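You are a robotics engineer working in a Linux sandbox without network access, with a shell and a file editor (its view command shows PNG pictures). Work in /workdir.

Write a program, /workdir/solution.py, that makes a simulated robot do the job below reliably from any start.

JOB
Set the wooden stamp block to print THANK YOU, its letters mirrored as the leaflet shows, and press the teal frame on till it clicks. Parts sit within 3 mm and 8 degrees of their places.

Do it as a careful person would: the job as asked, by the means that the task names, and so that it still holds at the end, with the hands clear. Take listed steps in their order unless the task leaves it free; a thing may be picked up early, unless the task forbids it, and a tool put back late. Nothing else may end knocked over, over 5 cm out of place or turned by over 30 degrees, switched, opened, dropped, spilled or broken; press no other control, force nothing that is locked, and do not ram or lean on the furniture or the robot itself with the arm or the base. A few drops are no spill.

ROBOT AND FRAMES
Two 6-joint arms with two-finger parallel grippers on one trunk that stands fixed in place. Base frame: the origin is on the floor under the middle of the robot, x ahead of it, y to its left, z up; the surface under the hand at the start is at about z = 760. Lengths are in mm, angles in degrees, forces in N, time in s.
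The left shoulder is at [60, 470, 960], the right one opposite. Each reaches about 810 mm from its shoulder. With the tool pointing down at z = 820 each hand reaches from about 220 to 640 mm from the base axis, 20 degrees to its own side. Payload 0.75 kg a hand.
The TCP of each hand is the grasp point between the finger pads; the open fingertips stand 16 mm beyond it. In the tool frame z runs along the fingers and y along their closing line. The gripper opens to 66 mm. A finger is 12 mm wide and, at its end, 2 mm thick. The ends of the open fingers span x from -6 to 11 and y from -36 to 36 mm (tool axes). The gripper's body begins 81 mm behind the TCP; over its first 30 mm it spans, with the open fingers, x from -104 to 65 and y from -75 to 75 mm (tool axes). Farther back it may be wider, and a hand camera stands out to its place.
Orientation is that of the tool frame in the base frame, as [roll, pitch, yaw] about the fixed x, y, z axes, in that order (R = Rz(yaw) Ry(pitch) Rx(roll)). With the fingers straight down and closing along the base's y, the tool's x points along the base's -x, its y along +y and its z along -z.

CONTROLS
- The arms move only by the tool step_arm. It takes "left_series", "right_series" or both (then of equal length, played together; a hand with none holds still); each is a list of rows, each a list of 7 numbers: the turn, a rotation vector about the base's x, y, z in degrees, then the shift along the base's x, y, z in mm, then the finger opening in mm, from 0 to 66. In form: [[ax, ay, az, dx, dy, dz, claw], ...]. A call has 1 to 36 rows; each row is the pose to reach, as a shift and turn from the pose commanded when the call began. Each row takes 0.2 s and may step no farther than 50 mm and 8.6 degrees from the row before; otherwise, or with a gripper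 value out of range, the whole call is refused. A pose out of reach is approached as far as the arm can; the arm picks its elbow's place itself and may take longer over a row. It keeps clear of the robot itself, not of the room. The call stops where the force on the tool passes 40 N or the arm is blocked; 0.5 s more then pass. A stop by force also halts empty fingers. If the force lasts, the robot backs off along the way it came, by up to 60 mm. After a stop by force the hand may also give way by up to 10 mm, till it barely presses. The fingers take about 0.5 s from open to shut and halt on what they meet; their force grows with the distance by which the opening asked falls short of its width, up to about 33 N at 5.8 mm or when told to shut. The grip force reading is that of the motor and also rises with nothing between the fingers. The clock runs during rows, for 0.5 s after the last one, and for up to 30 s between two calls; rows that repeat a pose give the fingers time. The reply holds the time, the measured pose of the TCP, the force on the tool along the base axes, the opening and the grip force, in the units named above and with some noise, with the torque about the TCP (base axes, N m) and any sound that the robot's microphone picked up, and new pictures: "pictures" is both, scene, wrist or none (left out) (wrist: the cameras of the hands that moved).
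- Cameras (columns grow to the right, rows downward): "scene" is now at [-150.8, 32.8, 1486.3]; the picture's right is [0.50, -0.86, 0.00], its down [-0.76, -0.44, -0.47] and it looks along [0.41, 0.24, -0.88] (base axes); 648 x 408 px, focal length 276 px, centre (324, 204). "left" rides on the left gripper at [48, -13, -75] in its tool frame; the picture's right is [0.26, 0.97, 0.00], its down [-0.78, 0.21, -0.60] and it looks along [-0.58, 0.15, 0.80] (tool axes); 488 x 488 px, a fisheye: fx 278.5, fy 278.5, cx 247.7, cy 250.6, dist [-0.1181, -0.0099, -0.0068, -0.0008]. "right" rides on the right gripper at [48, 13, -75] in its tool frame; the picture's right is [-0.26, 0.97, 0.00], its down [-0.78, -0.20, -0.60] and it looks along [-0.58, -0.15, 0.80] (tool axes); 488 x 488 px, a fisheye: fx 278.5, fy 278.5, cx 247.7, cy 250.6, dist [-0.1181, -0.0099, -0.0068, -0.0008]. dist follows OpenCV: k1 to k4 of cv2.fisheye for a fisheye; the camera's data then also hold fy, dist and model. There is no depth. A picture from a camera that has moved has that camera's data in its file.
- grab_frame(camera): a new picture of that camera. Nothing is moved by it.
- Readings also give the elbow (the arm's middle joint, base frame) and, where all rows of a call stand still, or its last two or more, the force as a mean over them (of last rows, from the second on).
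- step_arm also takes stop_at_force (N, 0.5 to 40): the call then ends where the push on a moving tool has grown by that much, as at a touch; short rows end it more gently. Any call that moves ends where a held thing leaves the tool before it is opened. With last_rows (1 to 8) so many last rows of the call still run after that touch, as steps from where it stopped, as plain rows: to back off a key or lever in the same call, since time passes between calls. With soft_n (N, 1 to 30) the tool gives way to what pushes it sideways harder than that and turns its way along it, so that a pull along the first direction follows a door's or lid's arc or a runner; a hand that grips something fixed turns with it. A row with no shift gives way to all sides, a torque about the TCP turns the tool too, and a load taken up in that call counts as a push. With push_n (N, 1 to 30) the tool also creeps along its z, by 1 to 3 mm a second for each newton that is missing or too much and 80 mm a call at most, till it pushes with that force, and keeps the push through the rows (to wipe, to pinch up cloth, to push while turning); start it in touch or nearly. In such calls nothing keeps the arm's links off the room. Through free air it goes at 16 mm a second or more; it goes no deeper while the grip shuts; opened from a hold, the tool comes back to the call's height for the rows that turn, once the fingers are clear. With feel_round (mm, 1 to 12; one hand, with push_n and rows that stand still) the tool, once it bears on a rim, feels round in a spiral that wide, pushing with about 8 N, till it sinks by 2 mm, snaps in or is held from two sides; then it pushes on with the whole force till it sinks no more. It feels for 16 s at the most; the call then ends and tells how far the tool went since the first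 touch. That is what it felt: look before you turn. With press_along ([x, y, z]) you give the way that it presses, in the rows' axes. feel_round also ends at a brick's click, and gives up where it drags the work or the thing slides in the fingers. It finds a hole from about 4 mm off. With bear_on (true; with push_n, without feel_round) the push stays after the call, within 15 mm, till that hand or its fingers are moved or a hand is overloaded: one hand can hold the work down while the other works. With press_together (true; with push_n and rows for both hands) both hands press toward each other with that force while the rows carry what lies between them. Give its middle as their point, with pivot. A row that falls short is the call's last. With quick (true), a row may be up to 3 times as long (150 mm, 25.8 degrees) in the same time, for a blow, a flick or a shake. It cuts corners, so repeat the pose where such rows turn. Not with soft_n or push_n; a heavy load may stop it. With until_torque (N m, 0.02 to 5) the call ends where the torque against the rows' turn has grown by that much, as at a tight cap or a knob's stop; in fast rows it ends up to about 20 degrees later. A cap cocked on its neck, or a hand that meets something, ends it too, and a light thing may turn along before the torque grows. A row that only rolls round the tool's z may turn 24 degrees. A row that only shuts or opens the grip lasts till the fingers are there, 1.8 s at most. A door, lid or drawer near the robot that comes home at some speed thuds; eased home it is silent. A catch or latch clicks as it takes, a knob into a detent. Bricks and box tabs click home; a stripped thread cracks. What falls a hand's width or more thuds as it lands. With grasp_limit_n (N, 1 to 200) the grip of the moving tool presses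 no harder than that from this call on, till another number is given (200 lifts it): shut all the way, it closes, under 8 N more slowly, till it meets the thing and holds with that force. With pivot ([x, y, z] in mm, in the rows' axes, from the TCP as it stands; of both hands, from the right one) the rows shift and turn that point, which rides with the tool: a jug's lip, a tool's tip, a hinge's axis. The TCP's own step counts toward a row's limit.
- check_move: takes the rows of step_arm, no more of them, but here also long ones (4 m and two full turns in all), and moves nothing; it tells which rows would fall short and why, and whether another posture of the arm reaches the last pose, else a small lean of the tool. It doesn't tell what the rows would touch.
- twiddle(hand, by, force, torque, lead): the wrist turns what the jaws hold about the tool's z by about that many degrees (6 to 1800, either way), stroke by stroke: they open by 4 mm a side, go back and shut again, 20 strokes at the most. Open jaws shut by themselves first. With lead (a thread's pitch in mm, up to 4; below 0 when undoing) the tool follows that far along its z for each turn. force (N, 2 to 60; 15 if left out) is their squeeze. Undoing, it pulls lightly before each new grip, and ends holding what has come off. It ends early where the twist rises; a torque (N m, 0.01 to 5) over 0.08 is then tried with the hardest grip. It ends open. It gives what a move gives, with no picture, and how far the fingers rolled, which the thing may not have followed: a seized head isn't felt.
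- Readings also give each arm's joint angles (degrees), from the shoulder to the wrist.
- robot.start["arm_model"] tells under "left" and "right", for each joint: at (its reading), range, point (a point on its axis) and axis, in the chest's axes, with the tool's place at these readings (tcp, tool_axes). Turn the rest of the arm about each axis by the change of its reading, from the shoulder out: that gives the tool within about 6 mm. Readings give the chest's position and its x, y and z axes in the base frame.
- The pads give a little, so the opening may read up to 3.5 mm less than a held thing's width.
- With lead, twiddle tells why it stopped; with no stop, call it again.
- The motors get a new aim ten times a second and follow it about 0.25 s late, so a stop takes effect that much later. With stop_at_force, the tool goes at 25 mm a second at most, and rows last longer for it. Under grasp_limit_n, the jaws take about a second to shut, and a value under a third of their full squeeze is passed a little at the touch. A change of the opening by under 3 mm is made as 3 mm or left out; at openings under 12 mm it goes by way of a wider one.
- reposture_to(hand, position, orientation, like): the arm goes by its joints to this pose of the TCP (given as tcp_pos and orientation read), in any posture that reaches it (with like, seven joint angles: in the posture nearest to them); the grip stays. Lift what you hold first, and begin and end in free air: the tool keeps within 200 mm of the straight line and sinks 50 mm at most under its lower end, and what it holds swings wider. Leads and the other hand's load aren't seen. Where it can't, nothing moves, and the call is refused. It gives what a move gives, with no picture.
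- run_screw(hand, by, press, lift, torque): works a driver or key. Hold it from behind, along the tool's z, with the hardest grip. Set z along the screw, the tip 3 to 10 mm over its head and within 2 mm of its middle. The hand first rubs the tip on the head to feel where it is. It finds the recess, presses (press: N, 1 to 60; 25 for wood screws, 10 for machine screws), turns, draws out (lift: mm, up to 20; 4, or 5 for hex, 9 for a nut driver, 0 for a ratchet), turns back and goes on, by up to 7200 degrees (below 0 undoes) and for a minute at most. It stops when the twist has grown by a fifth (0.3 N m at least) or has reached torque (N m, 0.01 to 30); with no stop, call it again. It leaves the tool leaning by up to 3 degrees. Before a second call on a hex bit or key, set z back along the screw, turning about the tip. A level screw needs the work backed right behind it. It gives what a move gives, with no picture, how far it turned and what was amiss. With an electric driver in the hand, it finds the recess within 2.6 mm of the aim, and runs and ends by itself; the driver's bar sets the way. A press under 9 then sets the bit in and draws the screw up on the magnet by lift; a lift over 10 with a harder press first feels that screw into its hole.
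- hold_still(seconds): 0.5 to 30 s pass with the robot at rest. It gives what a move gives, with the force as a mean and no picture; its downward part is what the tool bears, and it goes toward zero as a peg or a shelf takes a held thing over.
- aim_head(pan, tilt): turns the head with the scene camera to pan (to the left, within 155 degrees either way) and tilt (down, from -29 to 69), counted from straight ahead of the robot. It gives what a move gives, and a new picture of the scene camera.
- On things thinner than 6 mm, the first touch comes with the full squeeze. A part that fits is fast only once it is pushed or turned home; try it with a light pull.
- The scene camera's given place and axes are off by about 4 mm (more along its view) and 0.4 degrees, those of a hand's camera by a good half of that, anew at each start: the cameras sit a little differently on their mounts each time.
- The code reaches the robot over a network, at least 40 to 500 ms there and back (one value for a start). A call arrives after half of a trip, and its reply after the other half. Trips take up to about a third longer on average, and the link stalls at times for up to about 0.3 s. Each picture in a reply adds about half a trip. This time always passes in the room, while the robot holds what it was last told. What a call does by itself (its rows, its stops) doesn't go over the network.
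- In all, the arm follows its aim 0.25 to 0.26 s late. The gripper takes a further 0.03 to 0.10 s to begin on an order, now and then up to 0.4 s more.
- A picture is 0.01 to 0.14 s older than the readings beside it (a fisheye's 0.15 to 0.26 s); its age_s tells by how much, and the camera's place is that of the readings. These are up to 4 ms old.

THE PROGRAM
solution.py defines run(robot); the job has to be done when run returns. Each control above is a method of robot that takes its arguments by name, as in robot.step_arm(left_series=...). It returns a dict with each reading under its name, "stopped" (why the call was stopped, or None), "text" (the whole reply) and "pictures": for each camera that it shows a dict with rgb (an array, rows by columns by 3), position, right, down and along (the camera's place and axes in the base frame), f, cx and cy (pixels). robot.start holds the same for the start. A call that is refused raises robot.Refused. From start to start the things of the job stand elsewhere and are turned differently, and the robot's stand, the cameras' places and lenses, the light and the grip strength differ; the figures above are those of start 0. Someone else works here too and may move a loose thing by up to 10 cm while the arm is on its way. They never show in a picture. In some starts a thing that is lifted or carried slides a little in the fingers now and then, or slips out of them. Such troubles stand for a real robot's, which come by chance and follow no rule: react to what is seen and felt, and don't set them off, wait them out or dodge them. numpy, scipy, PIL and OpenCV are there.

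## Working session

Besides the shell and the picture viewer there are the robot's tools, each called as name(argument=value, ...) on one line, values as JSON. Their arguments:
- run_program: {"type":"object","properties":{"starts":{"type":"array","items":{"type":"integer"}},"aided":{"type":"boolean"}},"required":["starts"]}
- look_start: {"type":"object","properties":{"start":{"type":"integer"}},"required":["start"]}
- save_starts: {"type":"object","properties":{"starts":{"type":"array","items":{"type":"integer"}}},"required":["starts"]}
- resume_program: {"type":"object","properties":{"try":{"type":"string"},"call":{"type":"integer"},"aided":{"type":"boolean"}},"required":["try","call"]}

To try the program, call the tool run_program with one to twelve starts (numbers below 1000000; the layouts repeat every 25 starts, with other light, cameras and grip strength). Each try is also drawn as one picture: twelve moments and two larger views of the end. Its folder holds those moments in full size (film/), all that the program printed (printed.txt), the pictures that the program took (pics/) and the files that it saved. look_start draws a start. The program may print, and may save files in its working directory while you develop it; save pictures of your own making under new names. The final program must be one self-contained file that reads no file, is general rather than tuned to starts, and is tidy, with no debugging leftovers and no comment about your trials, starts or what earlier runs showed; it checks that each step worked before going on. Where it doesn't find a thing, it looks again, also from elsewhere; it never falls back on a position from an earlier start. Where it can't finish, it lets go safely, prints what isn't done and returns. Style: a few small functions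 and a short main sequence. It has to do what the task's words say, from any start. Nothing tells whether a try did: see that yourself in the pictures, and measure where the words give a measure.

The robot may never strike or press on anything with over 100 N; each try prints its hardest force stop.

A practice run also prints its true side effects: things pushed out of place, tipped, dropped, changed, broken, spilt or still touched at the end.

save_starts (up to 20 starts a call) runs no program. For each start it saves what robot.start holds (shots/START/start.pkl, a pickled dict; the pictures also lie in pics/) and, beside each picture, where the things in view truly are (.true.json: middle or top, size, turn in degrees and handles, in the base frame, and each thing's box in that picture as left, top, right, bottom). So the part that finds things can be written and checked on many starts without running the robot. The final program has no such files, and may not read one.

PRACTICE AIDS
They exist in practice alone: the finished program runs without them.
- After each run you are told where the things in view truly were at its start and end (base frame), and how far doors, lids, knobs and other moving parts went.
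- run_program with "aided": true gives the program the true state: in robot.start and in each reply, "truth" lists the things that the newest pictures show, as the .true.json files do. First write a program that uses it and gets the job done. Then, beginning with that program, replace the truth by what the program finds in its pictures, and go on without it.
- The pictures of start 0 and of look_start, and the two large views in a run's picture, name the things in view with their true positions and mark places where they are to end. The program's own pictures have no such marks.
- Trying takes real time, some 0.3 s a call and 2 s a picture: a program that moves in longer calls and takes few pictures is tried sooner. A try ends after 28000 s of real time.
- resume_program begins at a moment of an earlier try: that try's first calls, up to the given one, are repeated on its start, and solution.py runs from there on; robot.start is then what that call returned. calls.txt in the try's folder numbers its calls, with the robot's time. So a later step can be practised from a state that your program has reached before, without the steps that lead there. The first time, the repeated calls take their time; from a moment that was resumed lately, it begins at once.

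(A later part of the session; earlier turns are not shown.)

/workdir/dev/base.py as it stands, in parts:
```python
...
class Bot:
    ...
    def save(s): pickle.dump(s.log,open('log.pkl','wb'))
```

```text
truly, at the start (base frame, mm): wooden stamp block middle [395.0, 145.0, 772.0], turned -11.0 degrees; letter a block middle [470.0, 22.0, 776.0], turned -90.0 degrees; letter h block middle [470.0, -26.0, 776.0], turned -90.0 degrees; letter k block middle [470.0, -74.0, 776.0], turned -90.0 degrees; letter n block middle [470.0, -122.0, 776.0], turned -90.0 degrees; letter o block middle [420.0, 22.0, 776.0], turned -90.0 degrees; letter t block middle [420.0, -26.0, 776.0], turned -90.0 degrees; letter u block middle [420.0, -74.0, 776.0], turned -90.0 degrees; letter y block middle [420.0, -122.0, 776.0], turned -90.0 degrees; teal keeper frame middle [492.0, 437.0, 773.0], turned 45.0 degrees; green type tray middle [445.0, -50.0, 765.0], turned -90.0 degrees; scalloped lunch box front wall middle [363.0, -452.0, 913.0], turned to 71.9 degrees (shut 0.0, open 90.0); scalloped lunch box right front flap middle [272.0, -487.0, 899.0], turned to 82.6 degrees (shut 0.0, open 90.0); scalloped lunch box left front flap middle [457.0, -479.0, 900.0], turned to 82.5 degrees (shut 0.0, open 90.0); scalloped lunch box middle [365.0, -503.0, 820.0], turned -178.0 degrees; scalloped lunch box right wall middle [265.0, -529.0, 845.0], turned to 69.4 degrees (shut 0.0, open 90.0)
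truly, at the end (base frame, mm): wooden stamp block middle [394.0, 142.0, 772.0], turned -10.0 degrees; letter a block middle [399.0, 168.0, 790.0], turned -10.0 degrees; letter k block middle [358.0, 175.0, 790.0], turned -10.0 degrees; letter n block middle [379.0, 171.0, 790.0], turned -10.0 degrees; letter o block middle [390.0, 117.0, 790.0], turned -10.0 degrees; letter t block middle [440.0, 160.0, 790.0], turned -10.0 degrees; letter u block middle [369.0, 120.0, 790.0], turned -9.0 degrees; letter y block middle [411.0, 112.0, 790.0], turned -10.0 degrees; teal keeper frame middle [394.0, 142.0, 788.0], turned -10.0 degrees; scalloped lunch box front wall middle [363.0, -452.0, 913.0], turned to 71.9 degrees (shut 0.0, open 90.0); scalloped lunch box right front flap middle [272.0, -487.0, 899.0], turned to 82.6 degrees (shut 0.0, open 90.0); scalloped lunch box middle [365.0, -503.0, 820.0], turned -178.0 degrees; scalloped lunch box right wall middle [265.0, -529.0, 845.0], turned to 69.4 degrees (shut 0.0, open 90.0); scalloped lunch box left wall middle [468.0, -521.0, 845.0], turned to 69.0 degrees (shut 0.0, open 90.0); green type tray middle [445.0, -50.0, 765.0], turned -90.0 degrees; rubber stamp middle [605.0, -395.0, 799.0], turned -82.0 degrees
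truly, parts that move: scalloped lunch box front wall turns from 0 (shut) to 90 (open) degrees: 71.9 at the start, 71.9 to 71.9 on the way, 71.9 at the end; scalloped lunch box right front flap turns from 0 (shut) to 90 (open) degrees: 82.6 at the start, 82.6 to 82.6 on the way, 82.6 at the end; scalloped lunch box left front flap turns from 0 (shut) to 90 (open) degrees: 82.5 at the start, 82.5 to 82.5 on the way, 82.5 at the end; scalloped lunch box right wall turns from 0 (shut) to 90 (open) degrees: 69.4 at the start, 69.4 to 69.4 on the way, 69.4 at the end; scalloped lunch box left wall turns from 0 (shut) to 90 (open) degrees: 69 at the start, 69 to 69 on the way, 69 at the end
The frame has clicked home.

start 657: the program ran to its end; ended at 848 s after 425 calls; force stops 0; side effects: none; picture: runs/043_start657/film.png
truly, at the start (base frame, mm): wooden stamp block middle [408.0, 178.0, 772.0], turned 134.0 degrees; letter a block middle [470.0, 17.0, 776.0], turned -91.0 degrees; letter h block middle [469.0, -31.0, 776.0], turned -91.0 degrees; letter k block middle [468.0, -79.0, 776.0], turned -91.0 degrees; letter n block middle [466.0, -127.0, 776.0], turned -91.0 degrees; letter o block middle [420.0, 18.0, 776.0], turned -91.0 degrees; letter t block middle [419.0, -30.0, 776.0], turned -91.0 degrees; letter u block middle [418.0, -78.0, 776.0], turned -91.0 degrees; letter y block middle [416.0, -126.0, 776.0], turned -91.0 degrees; teal keeper frame middle [472.0, 395.0, 773.0], turned -170.0 degrees; scalloped lunch box front wall middle [363.0, -452.0, 913.0], turned to 71.9 degrees (shut 0.0, open 90.0); green type tray middle [443.0, -54.0, 765.0], turned -91.0 degrees; scalloped lunch box right front flap middle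 [272.0, -487.0, 899.0], turned to 82.6 degrees (shut 0.0, open 90.0); scalloped lunch box left front flap middle [456.0, -479.0, 900.0], turned to 82.5 degrees (shut 0.0, open 90.0); scalloped lunch box right wall middle [265.0, -529.0, 845.0], turned to 69.4 degrees (shut 0.0, open 90.0)
truly, at the end (base frame, mm): wooden stamp block middle [409.0, 173.0, 772.0], turned 135.0 degrees; letter a block middle [427.0, 191.0, 790.0], turned -45.0 degrees; letter h block middle [442.0, 177.0, 790.0], turned -45.0 degrees; letter k block middle [398.0, 221.0, 790.0], turned -45.0 degrees; letter n block middle [413.0, 206.0, 790.0], turned -45.0 degrees; letter o block middle [390.0, 155.0, 790.0], turned -45.0 degrees; letter t block middle [457.0, 162.0, 790.0], turned -45.0 degrees; letter u block middle [376.0, 170.0, 790.0], turned -45.0 degrees; letter y block middle [405.0, 140.0, 790.0], turned -45.0 degrees; teal keeper frame middle [409.0, 173.0, 788.0], turned 135.0 degrees; scalloped lunch box front wall middle [363.0, -452.0, 913.0], turned to 71.9 degrees (shut 0.0, open 90.0); scalloped lunch box right front flap middle [272.0, -487.0, 899.0], turned to 82.6 degrees (shut 0.0, open 90.0); scalloped lunch box left front flap middle [456.0, -479.0, 900.0], turned to 82.5 degrees (shut 0.0, open 90.0); scalloped lunch box middle [365.0, -503.0, 820.0], turned -178.0 degrees; scalloped lunch box right wall middle [265.0, -529.0, 845.0], turned to 69.4 degrees (shut 0.0, open 90.0); scalloped lunch box left wall middle [468.0, -521.0, 845.0], turned to 69.0 degrees (shut 0.0, open 90.0)
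truly, parts that move: scalloped lunch box front wall turns from 0 (shut) to 90 (open) degrees: 71.9 at the start, 71.9 to 71.9 on the way, 71.9 at the end; scalloped lunch box right front flap turns from 0 (shut) to 90 (open) degrees: 82.6 at the start, 82.6 to 82.6 on the way, 82.6 at the end; scalloped lunch box left front flap turns from 0 (shut) to 90 (open) degrees: 82.5 at the start, 82.5 to 82.5 on the way, 82.5 at the end; scalloped lunch box right wall turns from 0 (shut) to 90 (open) degrees: 69.4 at the start, 69.4 to 69.4 on the way, 69.4 at the end; scalloped lunch box left wall turns from 0 (shut) to 90 (open) degrees: 69 at the start, 69 to 69 on the way, 69 at the end
Mishap: the left arm was stopped: stopped in row 2 (left hand): the held thing left the tool; the commanded pose is now the measured one.
The frame has clicked home.
```

View /workdir/runs/043_start648/film.png

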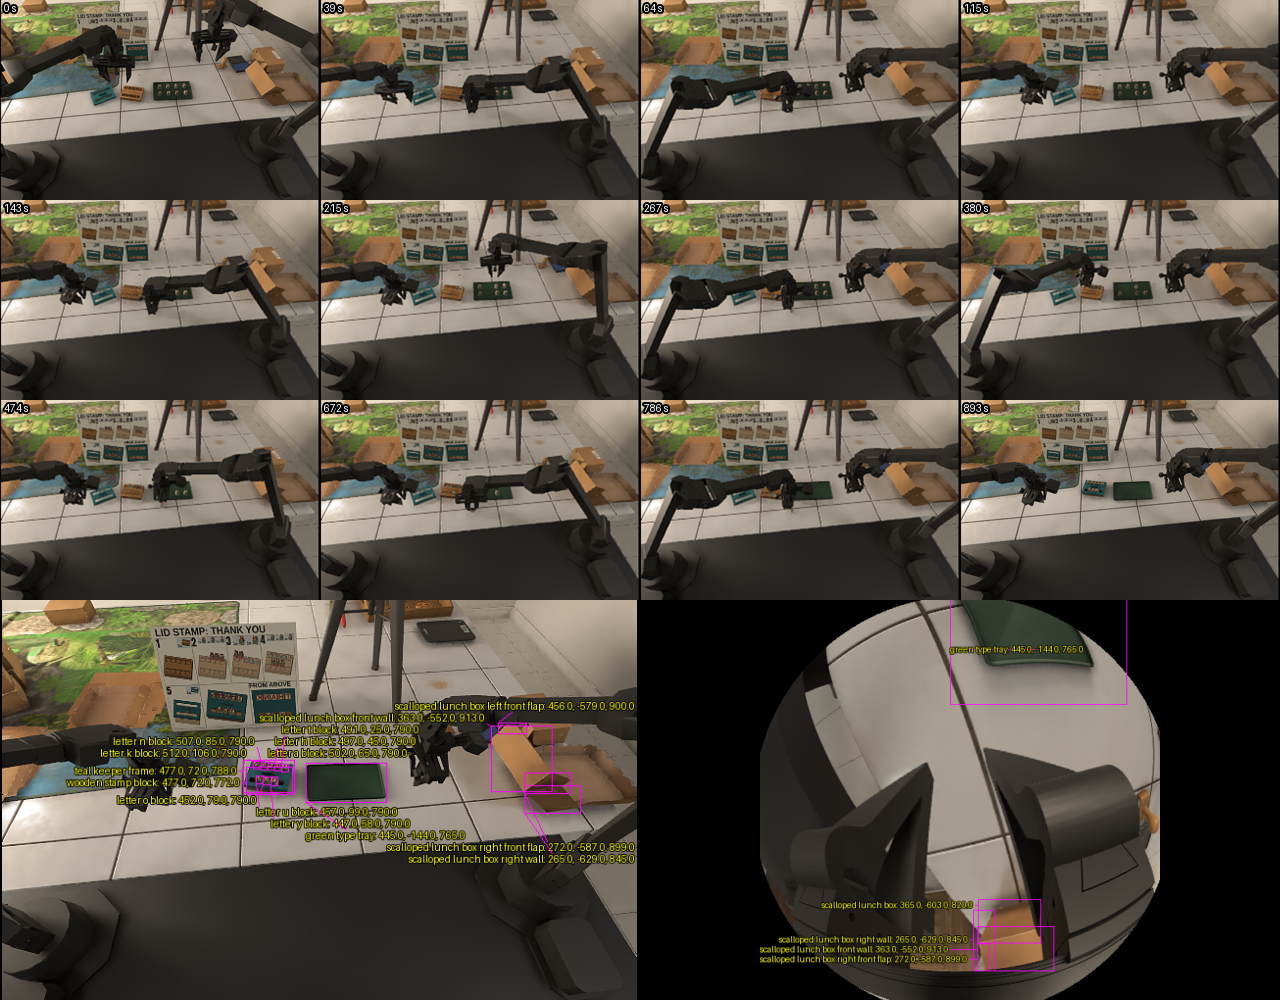

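View /workdir/runs/043_start651/film.png

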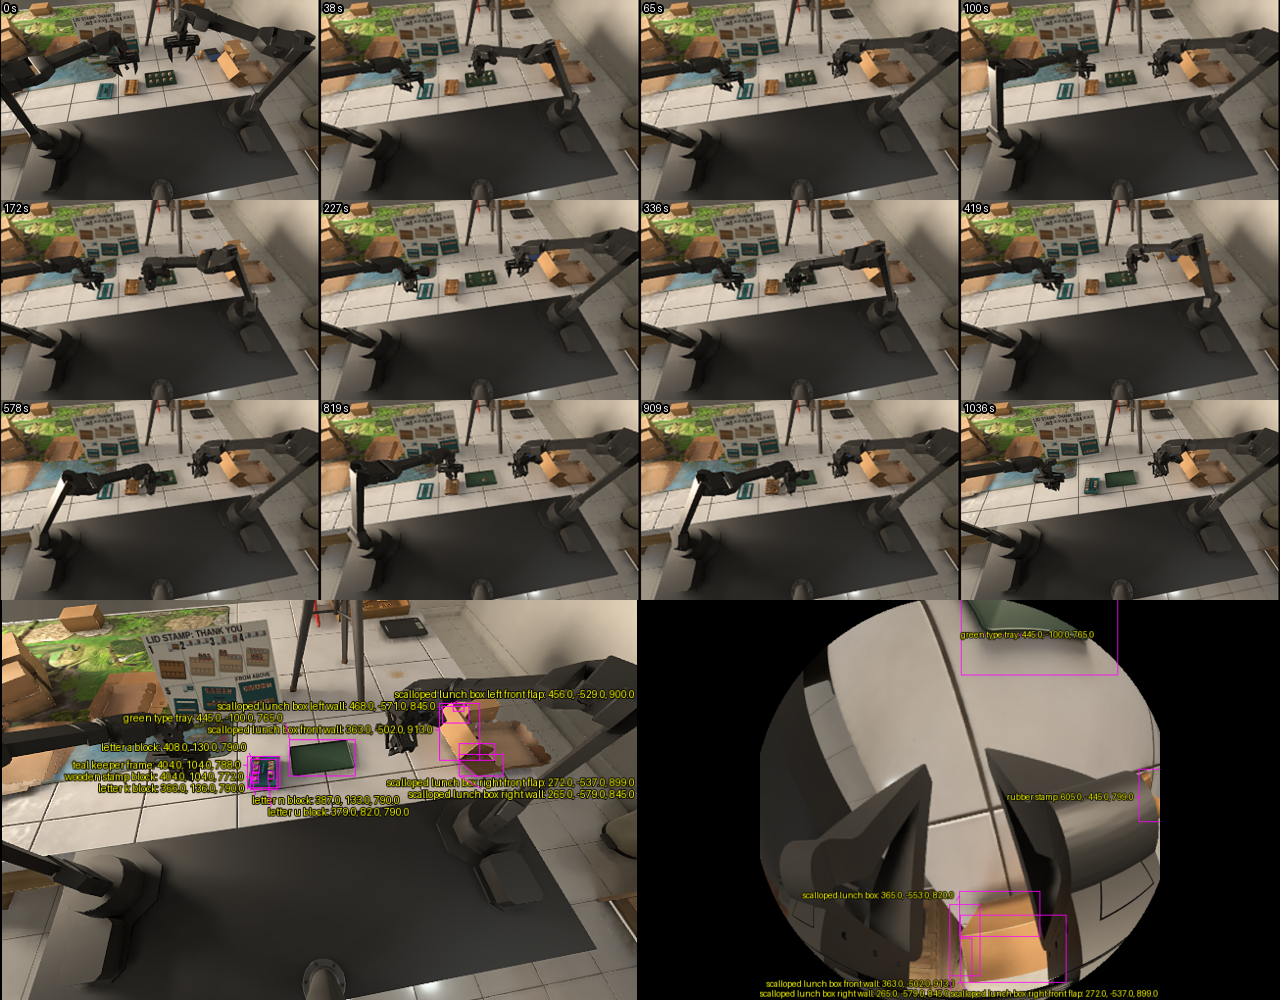

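```bash
cd /workdir && ls runs/043_start647 runs/043_start647/film; ls runs/043_start647/pics | tail -5; for s in 647 654 657 648; do echo == $s; grep -n -i "stopped\|left the tool\|thud\|snap\|pop" runs/043_start$s/calls.txt | cut -c1-260 | head -20; done; head -5 runs/043_start647/calls.txt | cut -c1-300
```

```text
runs/043_start647:
calls.txt
film
film.png
pics
printed.txt
solution.py

runs/043_start647/film:
00_0s.png
01_41s.png
02_65s.png
03_116s.png
04_177s.png
05_230s.png
06_320s.png
07_401s.png
08_569s.png
09_777s.png
10_874s.png
11_1003s.png
537_left.png
539_left.json
539_left.png
542_left.json
542_left.png
== 647
== 654
== 657
== 648
1 4.9 s step_arm
2 5.8 s reposture_to
3 9.1 s step_arm
4 10.0 s reposture_to
5 10.2 s grab_frame
```

```bash
cd /workdir && python3 - <<'E'
import glob,os
from PIL import Image, ImageDraw
W=400
M=Image.new('RGB',(W*4,W*3))
for i,s in enumerate(range(646,658)):
    f=sorted(glob.glob(f'runs/043_start{s}/pics/*_left.png'),key=lambda p:int(os.path.basename(p).split('_')[0]))
    im=Image.open(f[-1]).convert('RGB').crop((60,20,428,388)).resize((W,W),Image.LANCZOS)
    ImageDraw.Draw(im).text((4,4),f'{s} {os.path.basename(f[-1])}',fill='yellow')
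    M.paste(im,((i%4)*W,(i//4)*W))
M.save('dev/last043.png')
E
cat runs/043_start647/printed.txt; tail -30 runs/043_start647/calls.txt
```

```text
Mishap: the block does not stay in its place.
Mishap: the left arm was stopped: stopped in row 3 (left hand): the held thing left the tool; the commanded pose is now the measured one.
The frame has clicked home.
470 944.3 s grab_frame
471 946.7 s step_arm
472 946.9 s grab_frame
473 949.0 s step_arm
474 950.7 s step_arm
475 952.8 s step_arm
476 953.9 s step_arm
477 961.9 s step_arm
478 963.2 s step_arm
479 964.7 s step_arm
480 964.9 s grab_frame
481 966.2 s step_arm
482 967.5 s step_arm
483 967.7 s grab_frame
484 969.5 s step_arm
485 971.0 s step_arm
486 971.2 s grab_frame
487 973.1 s step_arm
488 973.3 s grab_frame
489 978.5 s step_arm
490 978.7 s grab_frame
491 981.5 s step_arm
492 983.2 s step_arm
493 986.9 s step_arm
494 990.6 s step_arm
495 994.3 s step_arm
496 996.0 s step_arm
497 998.1 s step_arm
498 999.0 s reposture_to
499 1002.7 s step_arm
```

View /workdir/dev/last043.png

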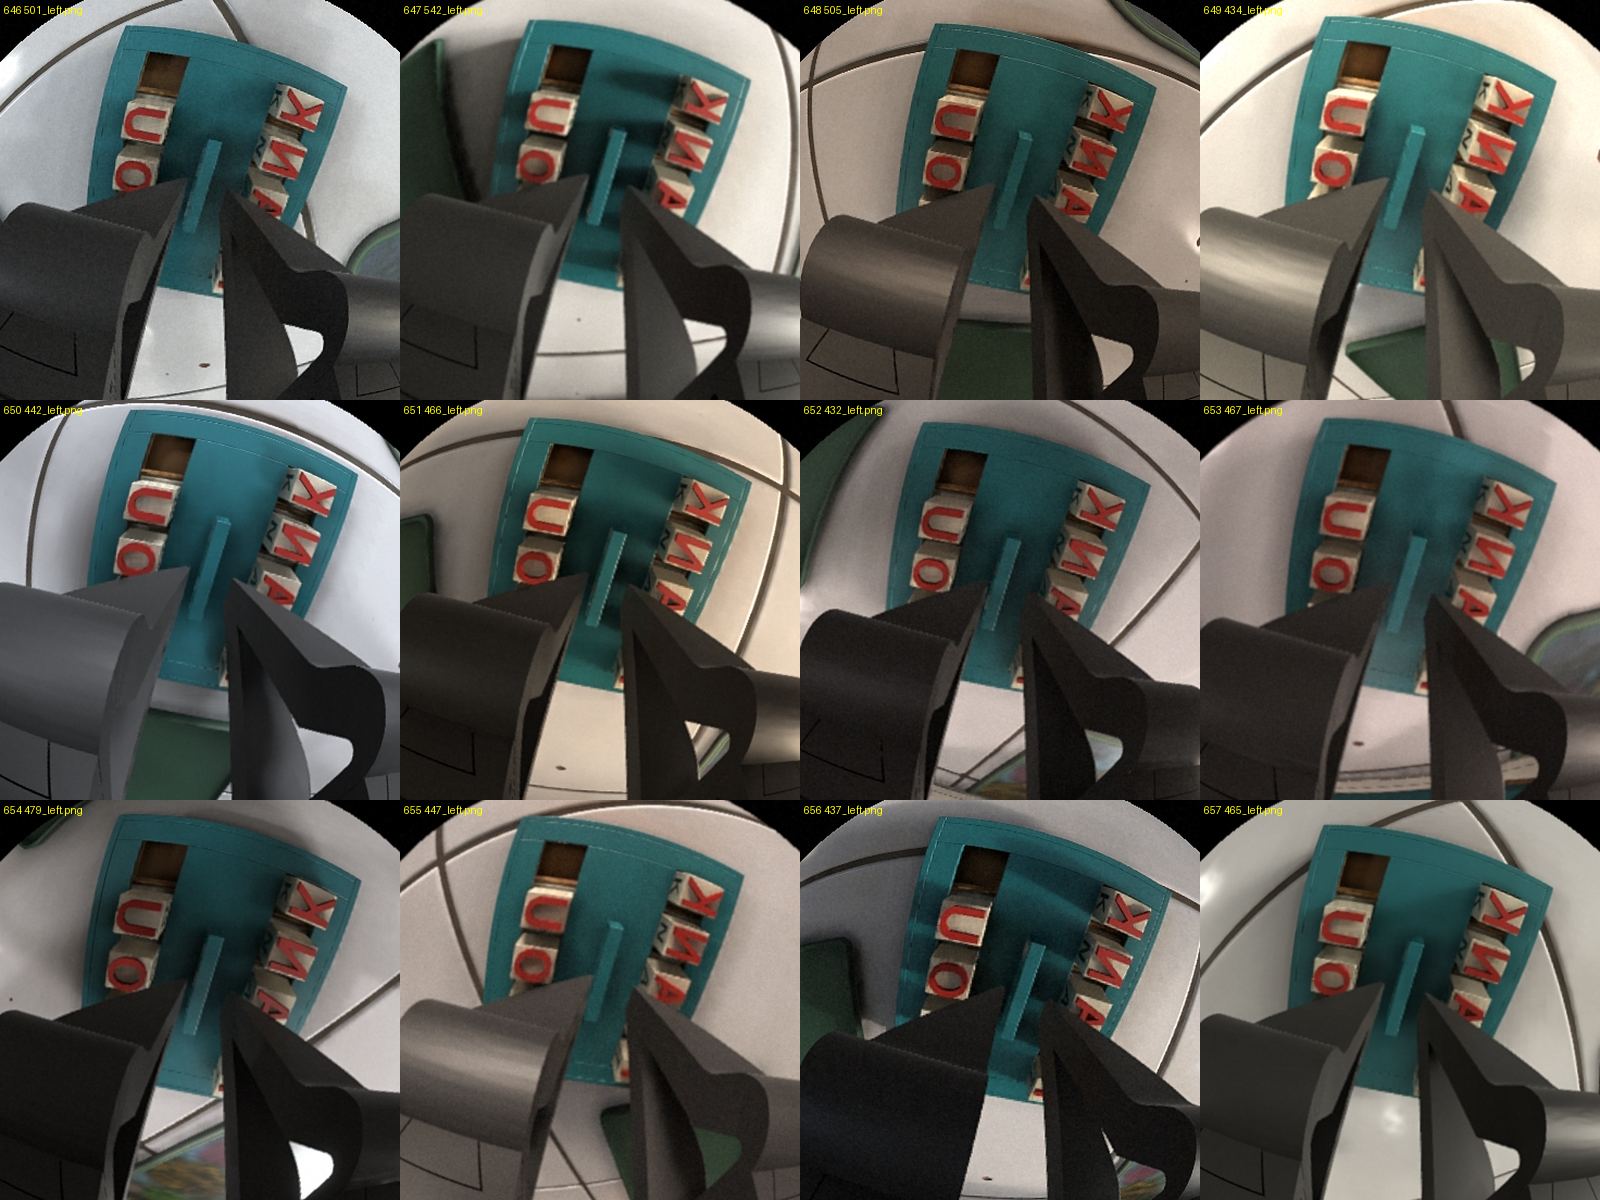

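```bash
cd /workdir && python3 - <<'E'
import glob,os,json
import numpy as np, cv2
from PIL import Image, ImageDraw
W=400
M=Image.new('RGB',(W*4,W*3))
for i,s in enumerate(range(646,658)):
    f=sorted(glob.glob(f'runs/043_start{s}/pics/*_left.png'),key=lambda p:int(os.path.basename(p).split('_')[0]))
    best=None
    for p in f[-45:]:
        a=np.asarray(Image.open(p).convert('RGB'),float)
        r,g,b=a.transpose(2,0,1)
        red=np.uint8((r-1.6*g+0.6*b)/(r+30)>0.25)
        n,l,st,_=cv2.connectedComponentsWithStats(cv2.morphologyEx(red,cv2.MORPH_CLOSE,np.ones((3,3))))
        cnt=min(8,int((st[1:,4]>40).sum()))
        teal=((g>1.3*r+5)&(b>0.9*g))[150:330,170:330].mean()
        sc=(cnt if teal<0.05 else 0)
        if best is None or sc>best[0] or (sc==best[0] and sc<8): best=(sc,p)
    im=Image.open(best[1]).convert('RGB').crop((90,50,400,360)).resize((W,W),Image.LANCZOS)
    ImageDraw.Draw(im).text((4,4),f'{s} {os.path.basename(best[1])} {best[0]}',fill='yellow')
    M.paste(im,((i%4)*W,(i//4)*W))
M.save('dev/over043.png')
E
for s in 647 654 657; do ls runs/043_start$s/pics | grep png | wc -l; done; cat runs/043_start647/pics/542_left.json
```

```text
94
87
87
{"position": [439.8, 145.5, 898.7], "right": [0.2148, 0.9764, 0.0226], "down": [0.789, -0.1871, 0.5851], "along": [0.5756, -0.1078, -0.8106], "f": 278.5, "cx": 247.7, "cy": 250.6, "fy": 278.5, "dist": [-0.1181, -0.0099, -0.0068, -0.0008], "model": "fisheye", "age_s": 0.207}
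```

View /workdir/dev/over043.png

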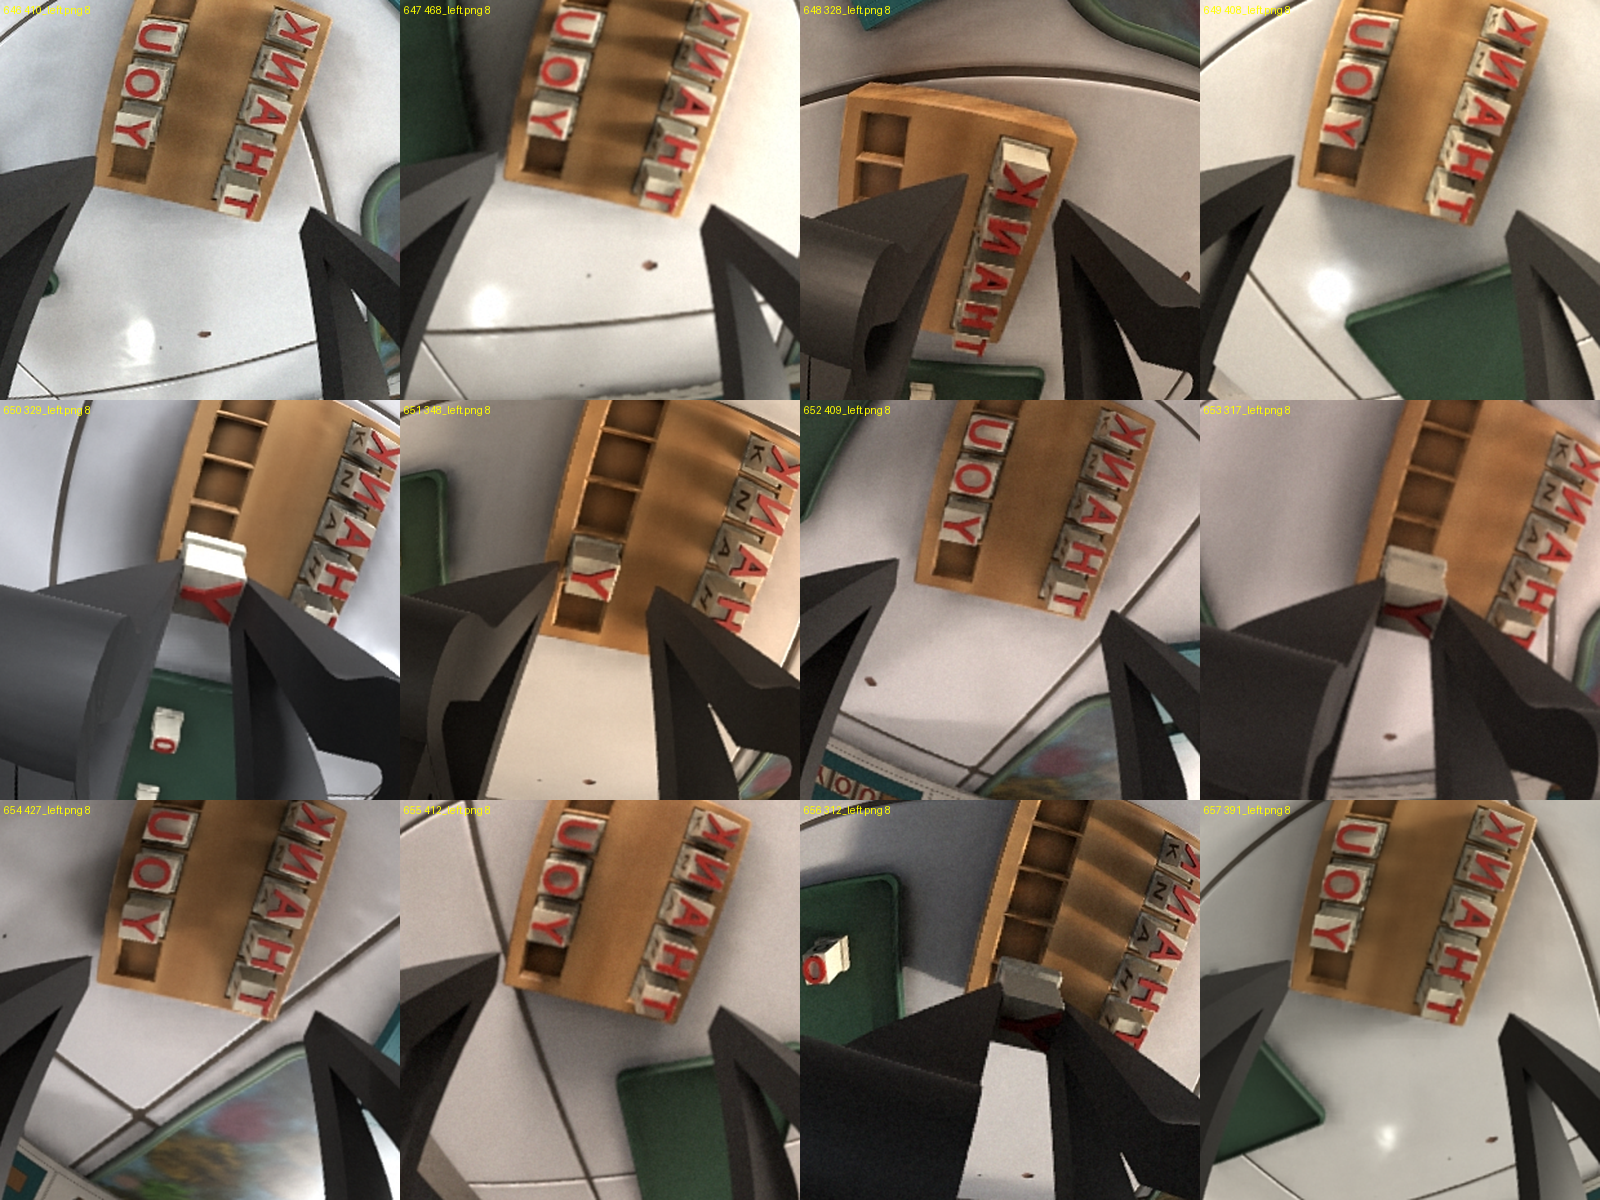

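```bash
cd /workdir && python3 - <<'E'
import glob,os
from PIL import Image, ImageDraw
W=200
M=Image.new('RGB',(W*8,W*9))
for j,s in enumerate((647,654,657)):
    f=sorted(glob.glob(f'runs/043_start{s}/pics/*_left.png'),key=lambda p:int(os.path.basename(p).split('_')[0]))
    for i,p in enumerate(f[-24:]):
        im=Image.open(p).convert('RGB').crop((44,30,444,430)).resize((W,W),Image.LANCZOS)
        ImageDraw.Draw(im).text((4,4),f'{s} {os.path.basename(p)}',fill='yellow')
        M.paste(im,((i%8)*W,(j*3+i//8)*W))
M.save('dev/slip043.png')
E
```

```text
(no output)
```

View /workdir/dev/slip043.png

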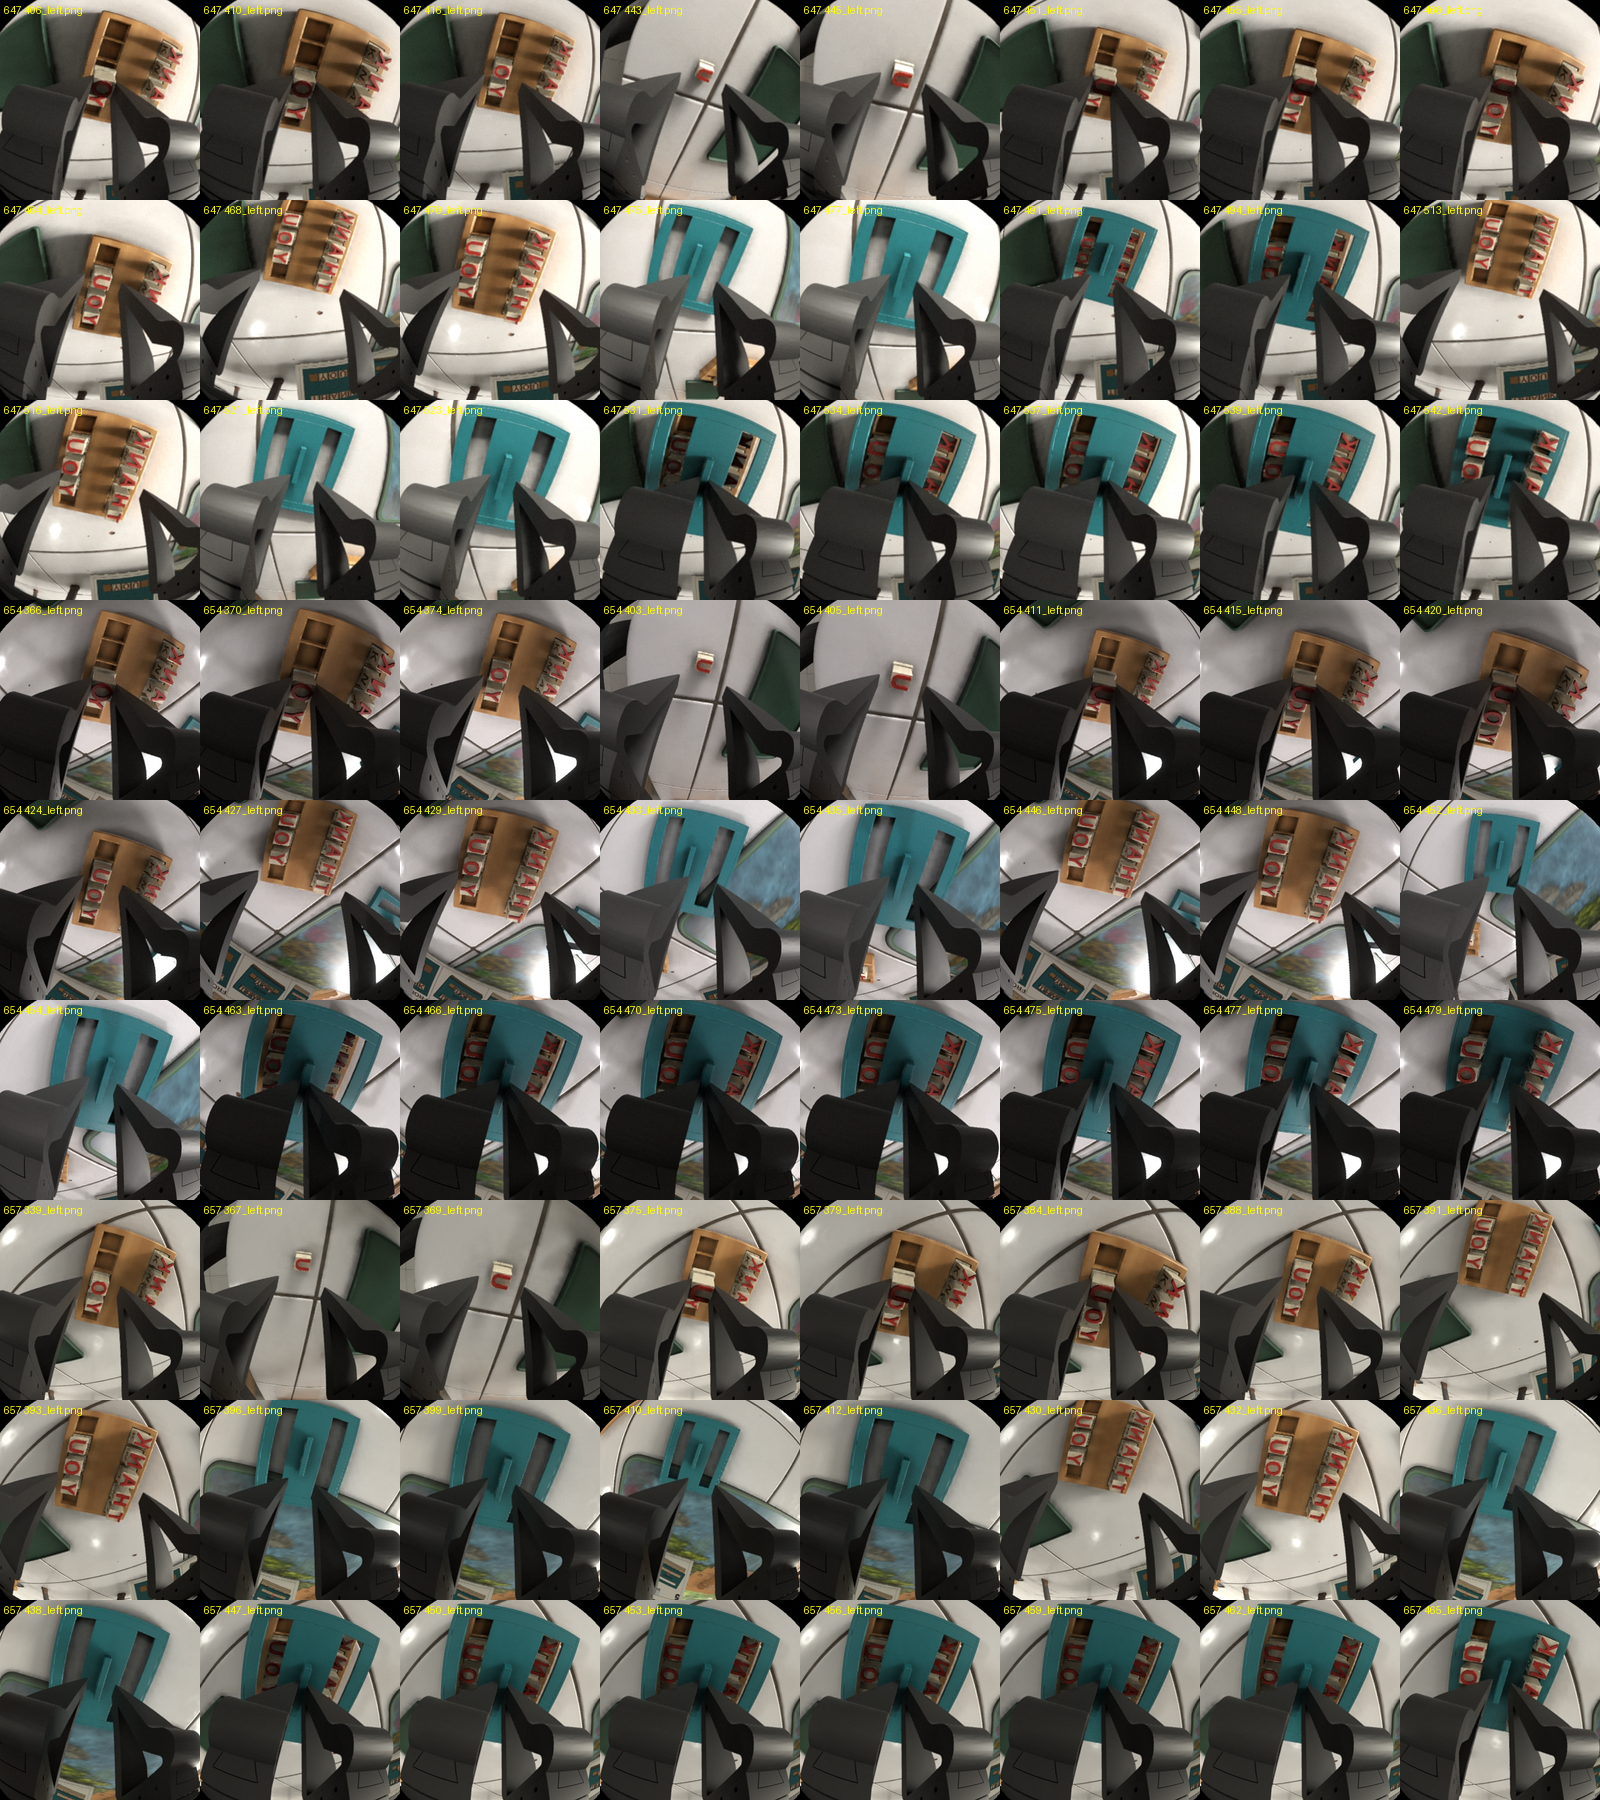

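```bash
cd /workdir && cmp solution.py runs/043_start657/solution.py && echo same file; python3 - <<'E'
import numpy as np
P={"t":(42,26),"h":(21,26),"a":(0,26),"n":(-21,26),"k":(-42,26),"y":(21,-26),"o":(0,-26),"u":(-21,-26),"f":(0,0)}
D={646:((433,103,-37),"a 448 123 -37 k 415 148 -37 n 432 136 -37 o 417 82 -37 t 482 98 -37 u 400 94 -37 y 434 69 -37 f 433 103 143"),
647:((484,136,158),"a 494 160 -23 k 455 176 -23 n 475 168 -23 o 474 112 -22 t 533 145 -22 u 455 120 -22 y 494 104 -22 f 484 136 158"),
648:((477,72,-105),"a 502 65 -105 h 497 45 -105 k 512 106 -105 n 507 85 -104 o 452 79 -105 t 491 25 -105 u 457 99 -105 y 447 58 -105 f 477 72 75"),
649:((487,176,-128),"a 507 160 -128 h 494 143 -128 k 533 192 -128 n 520 176 -128 o 466 192 -128 t 481 127 -128 u 479 208 -128 y 453 175 -128 f 487 176 -128"),
650:((439,172,-90),"a 464 171 -90 h 465 151 -90 k 465 213 -90 n 465 192 -90 o 413 172 -90 t 465 130 -90 u 413 193 -90 y 413 151 -90 f 439 172 90"),
651:((404,104,-9),"a 408 130 -9 k 366 136 -9 n 387 133 -9 o 400 78 -9 t 449 124 -9 u 379 82 -9 f 404 104 -9"),
652:((435,162,18),"a 427 187 18 k 387 174 18 n 407 180 18 o 443 137 18 t 467 200 18 u 423 131 18 y 463 144 18 f 435 162 -162"),
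653:((461,158,151),"a 473 181 -28 h 492 170 -29 k 436 200 -29 n 455 190 -28 o 448 135 -28 t 510 160 -29 u 430 145 -28 y 467 125 -28 f 461 158 -29"),
654:((503,168,32),"a 489 190 32 k 454 168 32 n 472 179 32 o 517 146 32 t 525 212 32 u 499 135 32 y 535 157 32 f 503 168 32"),
655:((404,170,63),"a 428 158 -116 h 418 139 -117 k 446 195 -117 n 437 177 -117 o 381 182 -117 t 409 121 -117 u 390 200 -117 y 372 163 -117 f 404 170 63"),
656:((394,142,-10),"a 399 168 -10 k 358 175 -10 n 379 171 -10 o 390 117 -10 t 440 160 -10 u 369 120 -9 y 411 112 -10 f 394 142 -10"),
657:((409,173,135),"a 427 191 -45 h 442 177 -45 k 398 221 -45 n 413 206 -45 o 390 155 -45 t 457 162 -45 u 376 170 -45 y 405 140 -45 f 409 173 135")}
for s,((x,y,w),t) in D.items():
    t=t.split(); rows=[(t[i],*map(float,t[i+1:i+4])) for i in range(0,len(t),4)]
    if abs((rows[0][3]-w+180)%360-180)>90: w+=180
    c,n=np.cos(np.radians(w)),np.sin(np.radians(w))
    e=[np.hypot(x+c*P[k][0]-n*P[k][1]-a,y+n*P[k][0]+c*P[k][1]-b) for k,a,b,_ in rows]
    r=[abs((q-w+90)%180-90) if k=='f' else abs((q-w+180)%360-180) for k,_,_,q in rows]
    print(s,len(rows)-1,'letters: worst %.1f mm, %.0f deg'%(max(e),max(r)))
E
grep -n "#" solution.py | grep -v -- "-----" | cut -c1-140
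```

```text
same file
646 7 letters: worst 1.0 mm, 0 deg
647 7 letters: worst 0.7 mm, 1 deg
648 8 letters: worst 1.0 mm, 1 deg
649 8 letters: worst 1.1 mm, 0 deg
650 8 letters: worst 1.4 mm, 0 deg
651 6 letters: worst 1.0 mm, 0 deg
652 7 letters: worst 0.3 mm, 0 deg
653 8 letters: worst 1.4 mm, 1 deg
654 7 letters: worst 0.6 mm, 0 deg
655 8 letters: worst 0.9 mm, 1 deg
656 7 letters: worst 1.2 mm, 1 deg
657 8 letters: worst 0.7 mm, 0 deg
71:# How a colour changes from outside an outline to inside it; ANY is any change.
112:# The raised letters as seen from above, that is mirrored.
133:# The block and the frame have their origins in the middle of their top faces.
293:# For each joint: a turn too small to count, and the first guesses of its sag and friction.
579:# The pockets in the leaflet's order, in the block's frame.
584:# Colour, size, and the heights at which the top may lie.
```

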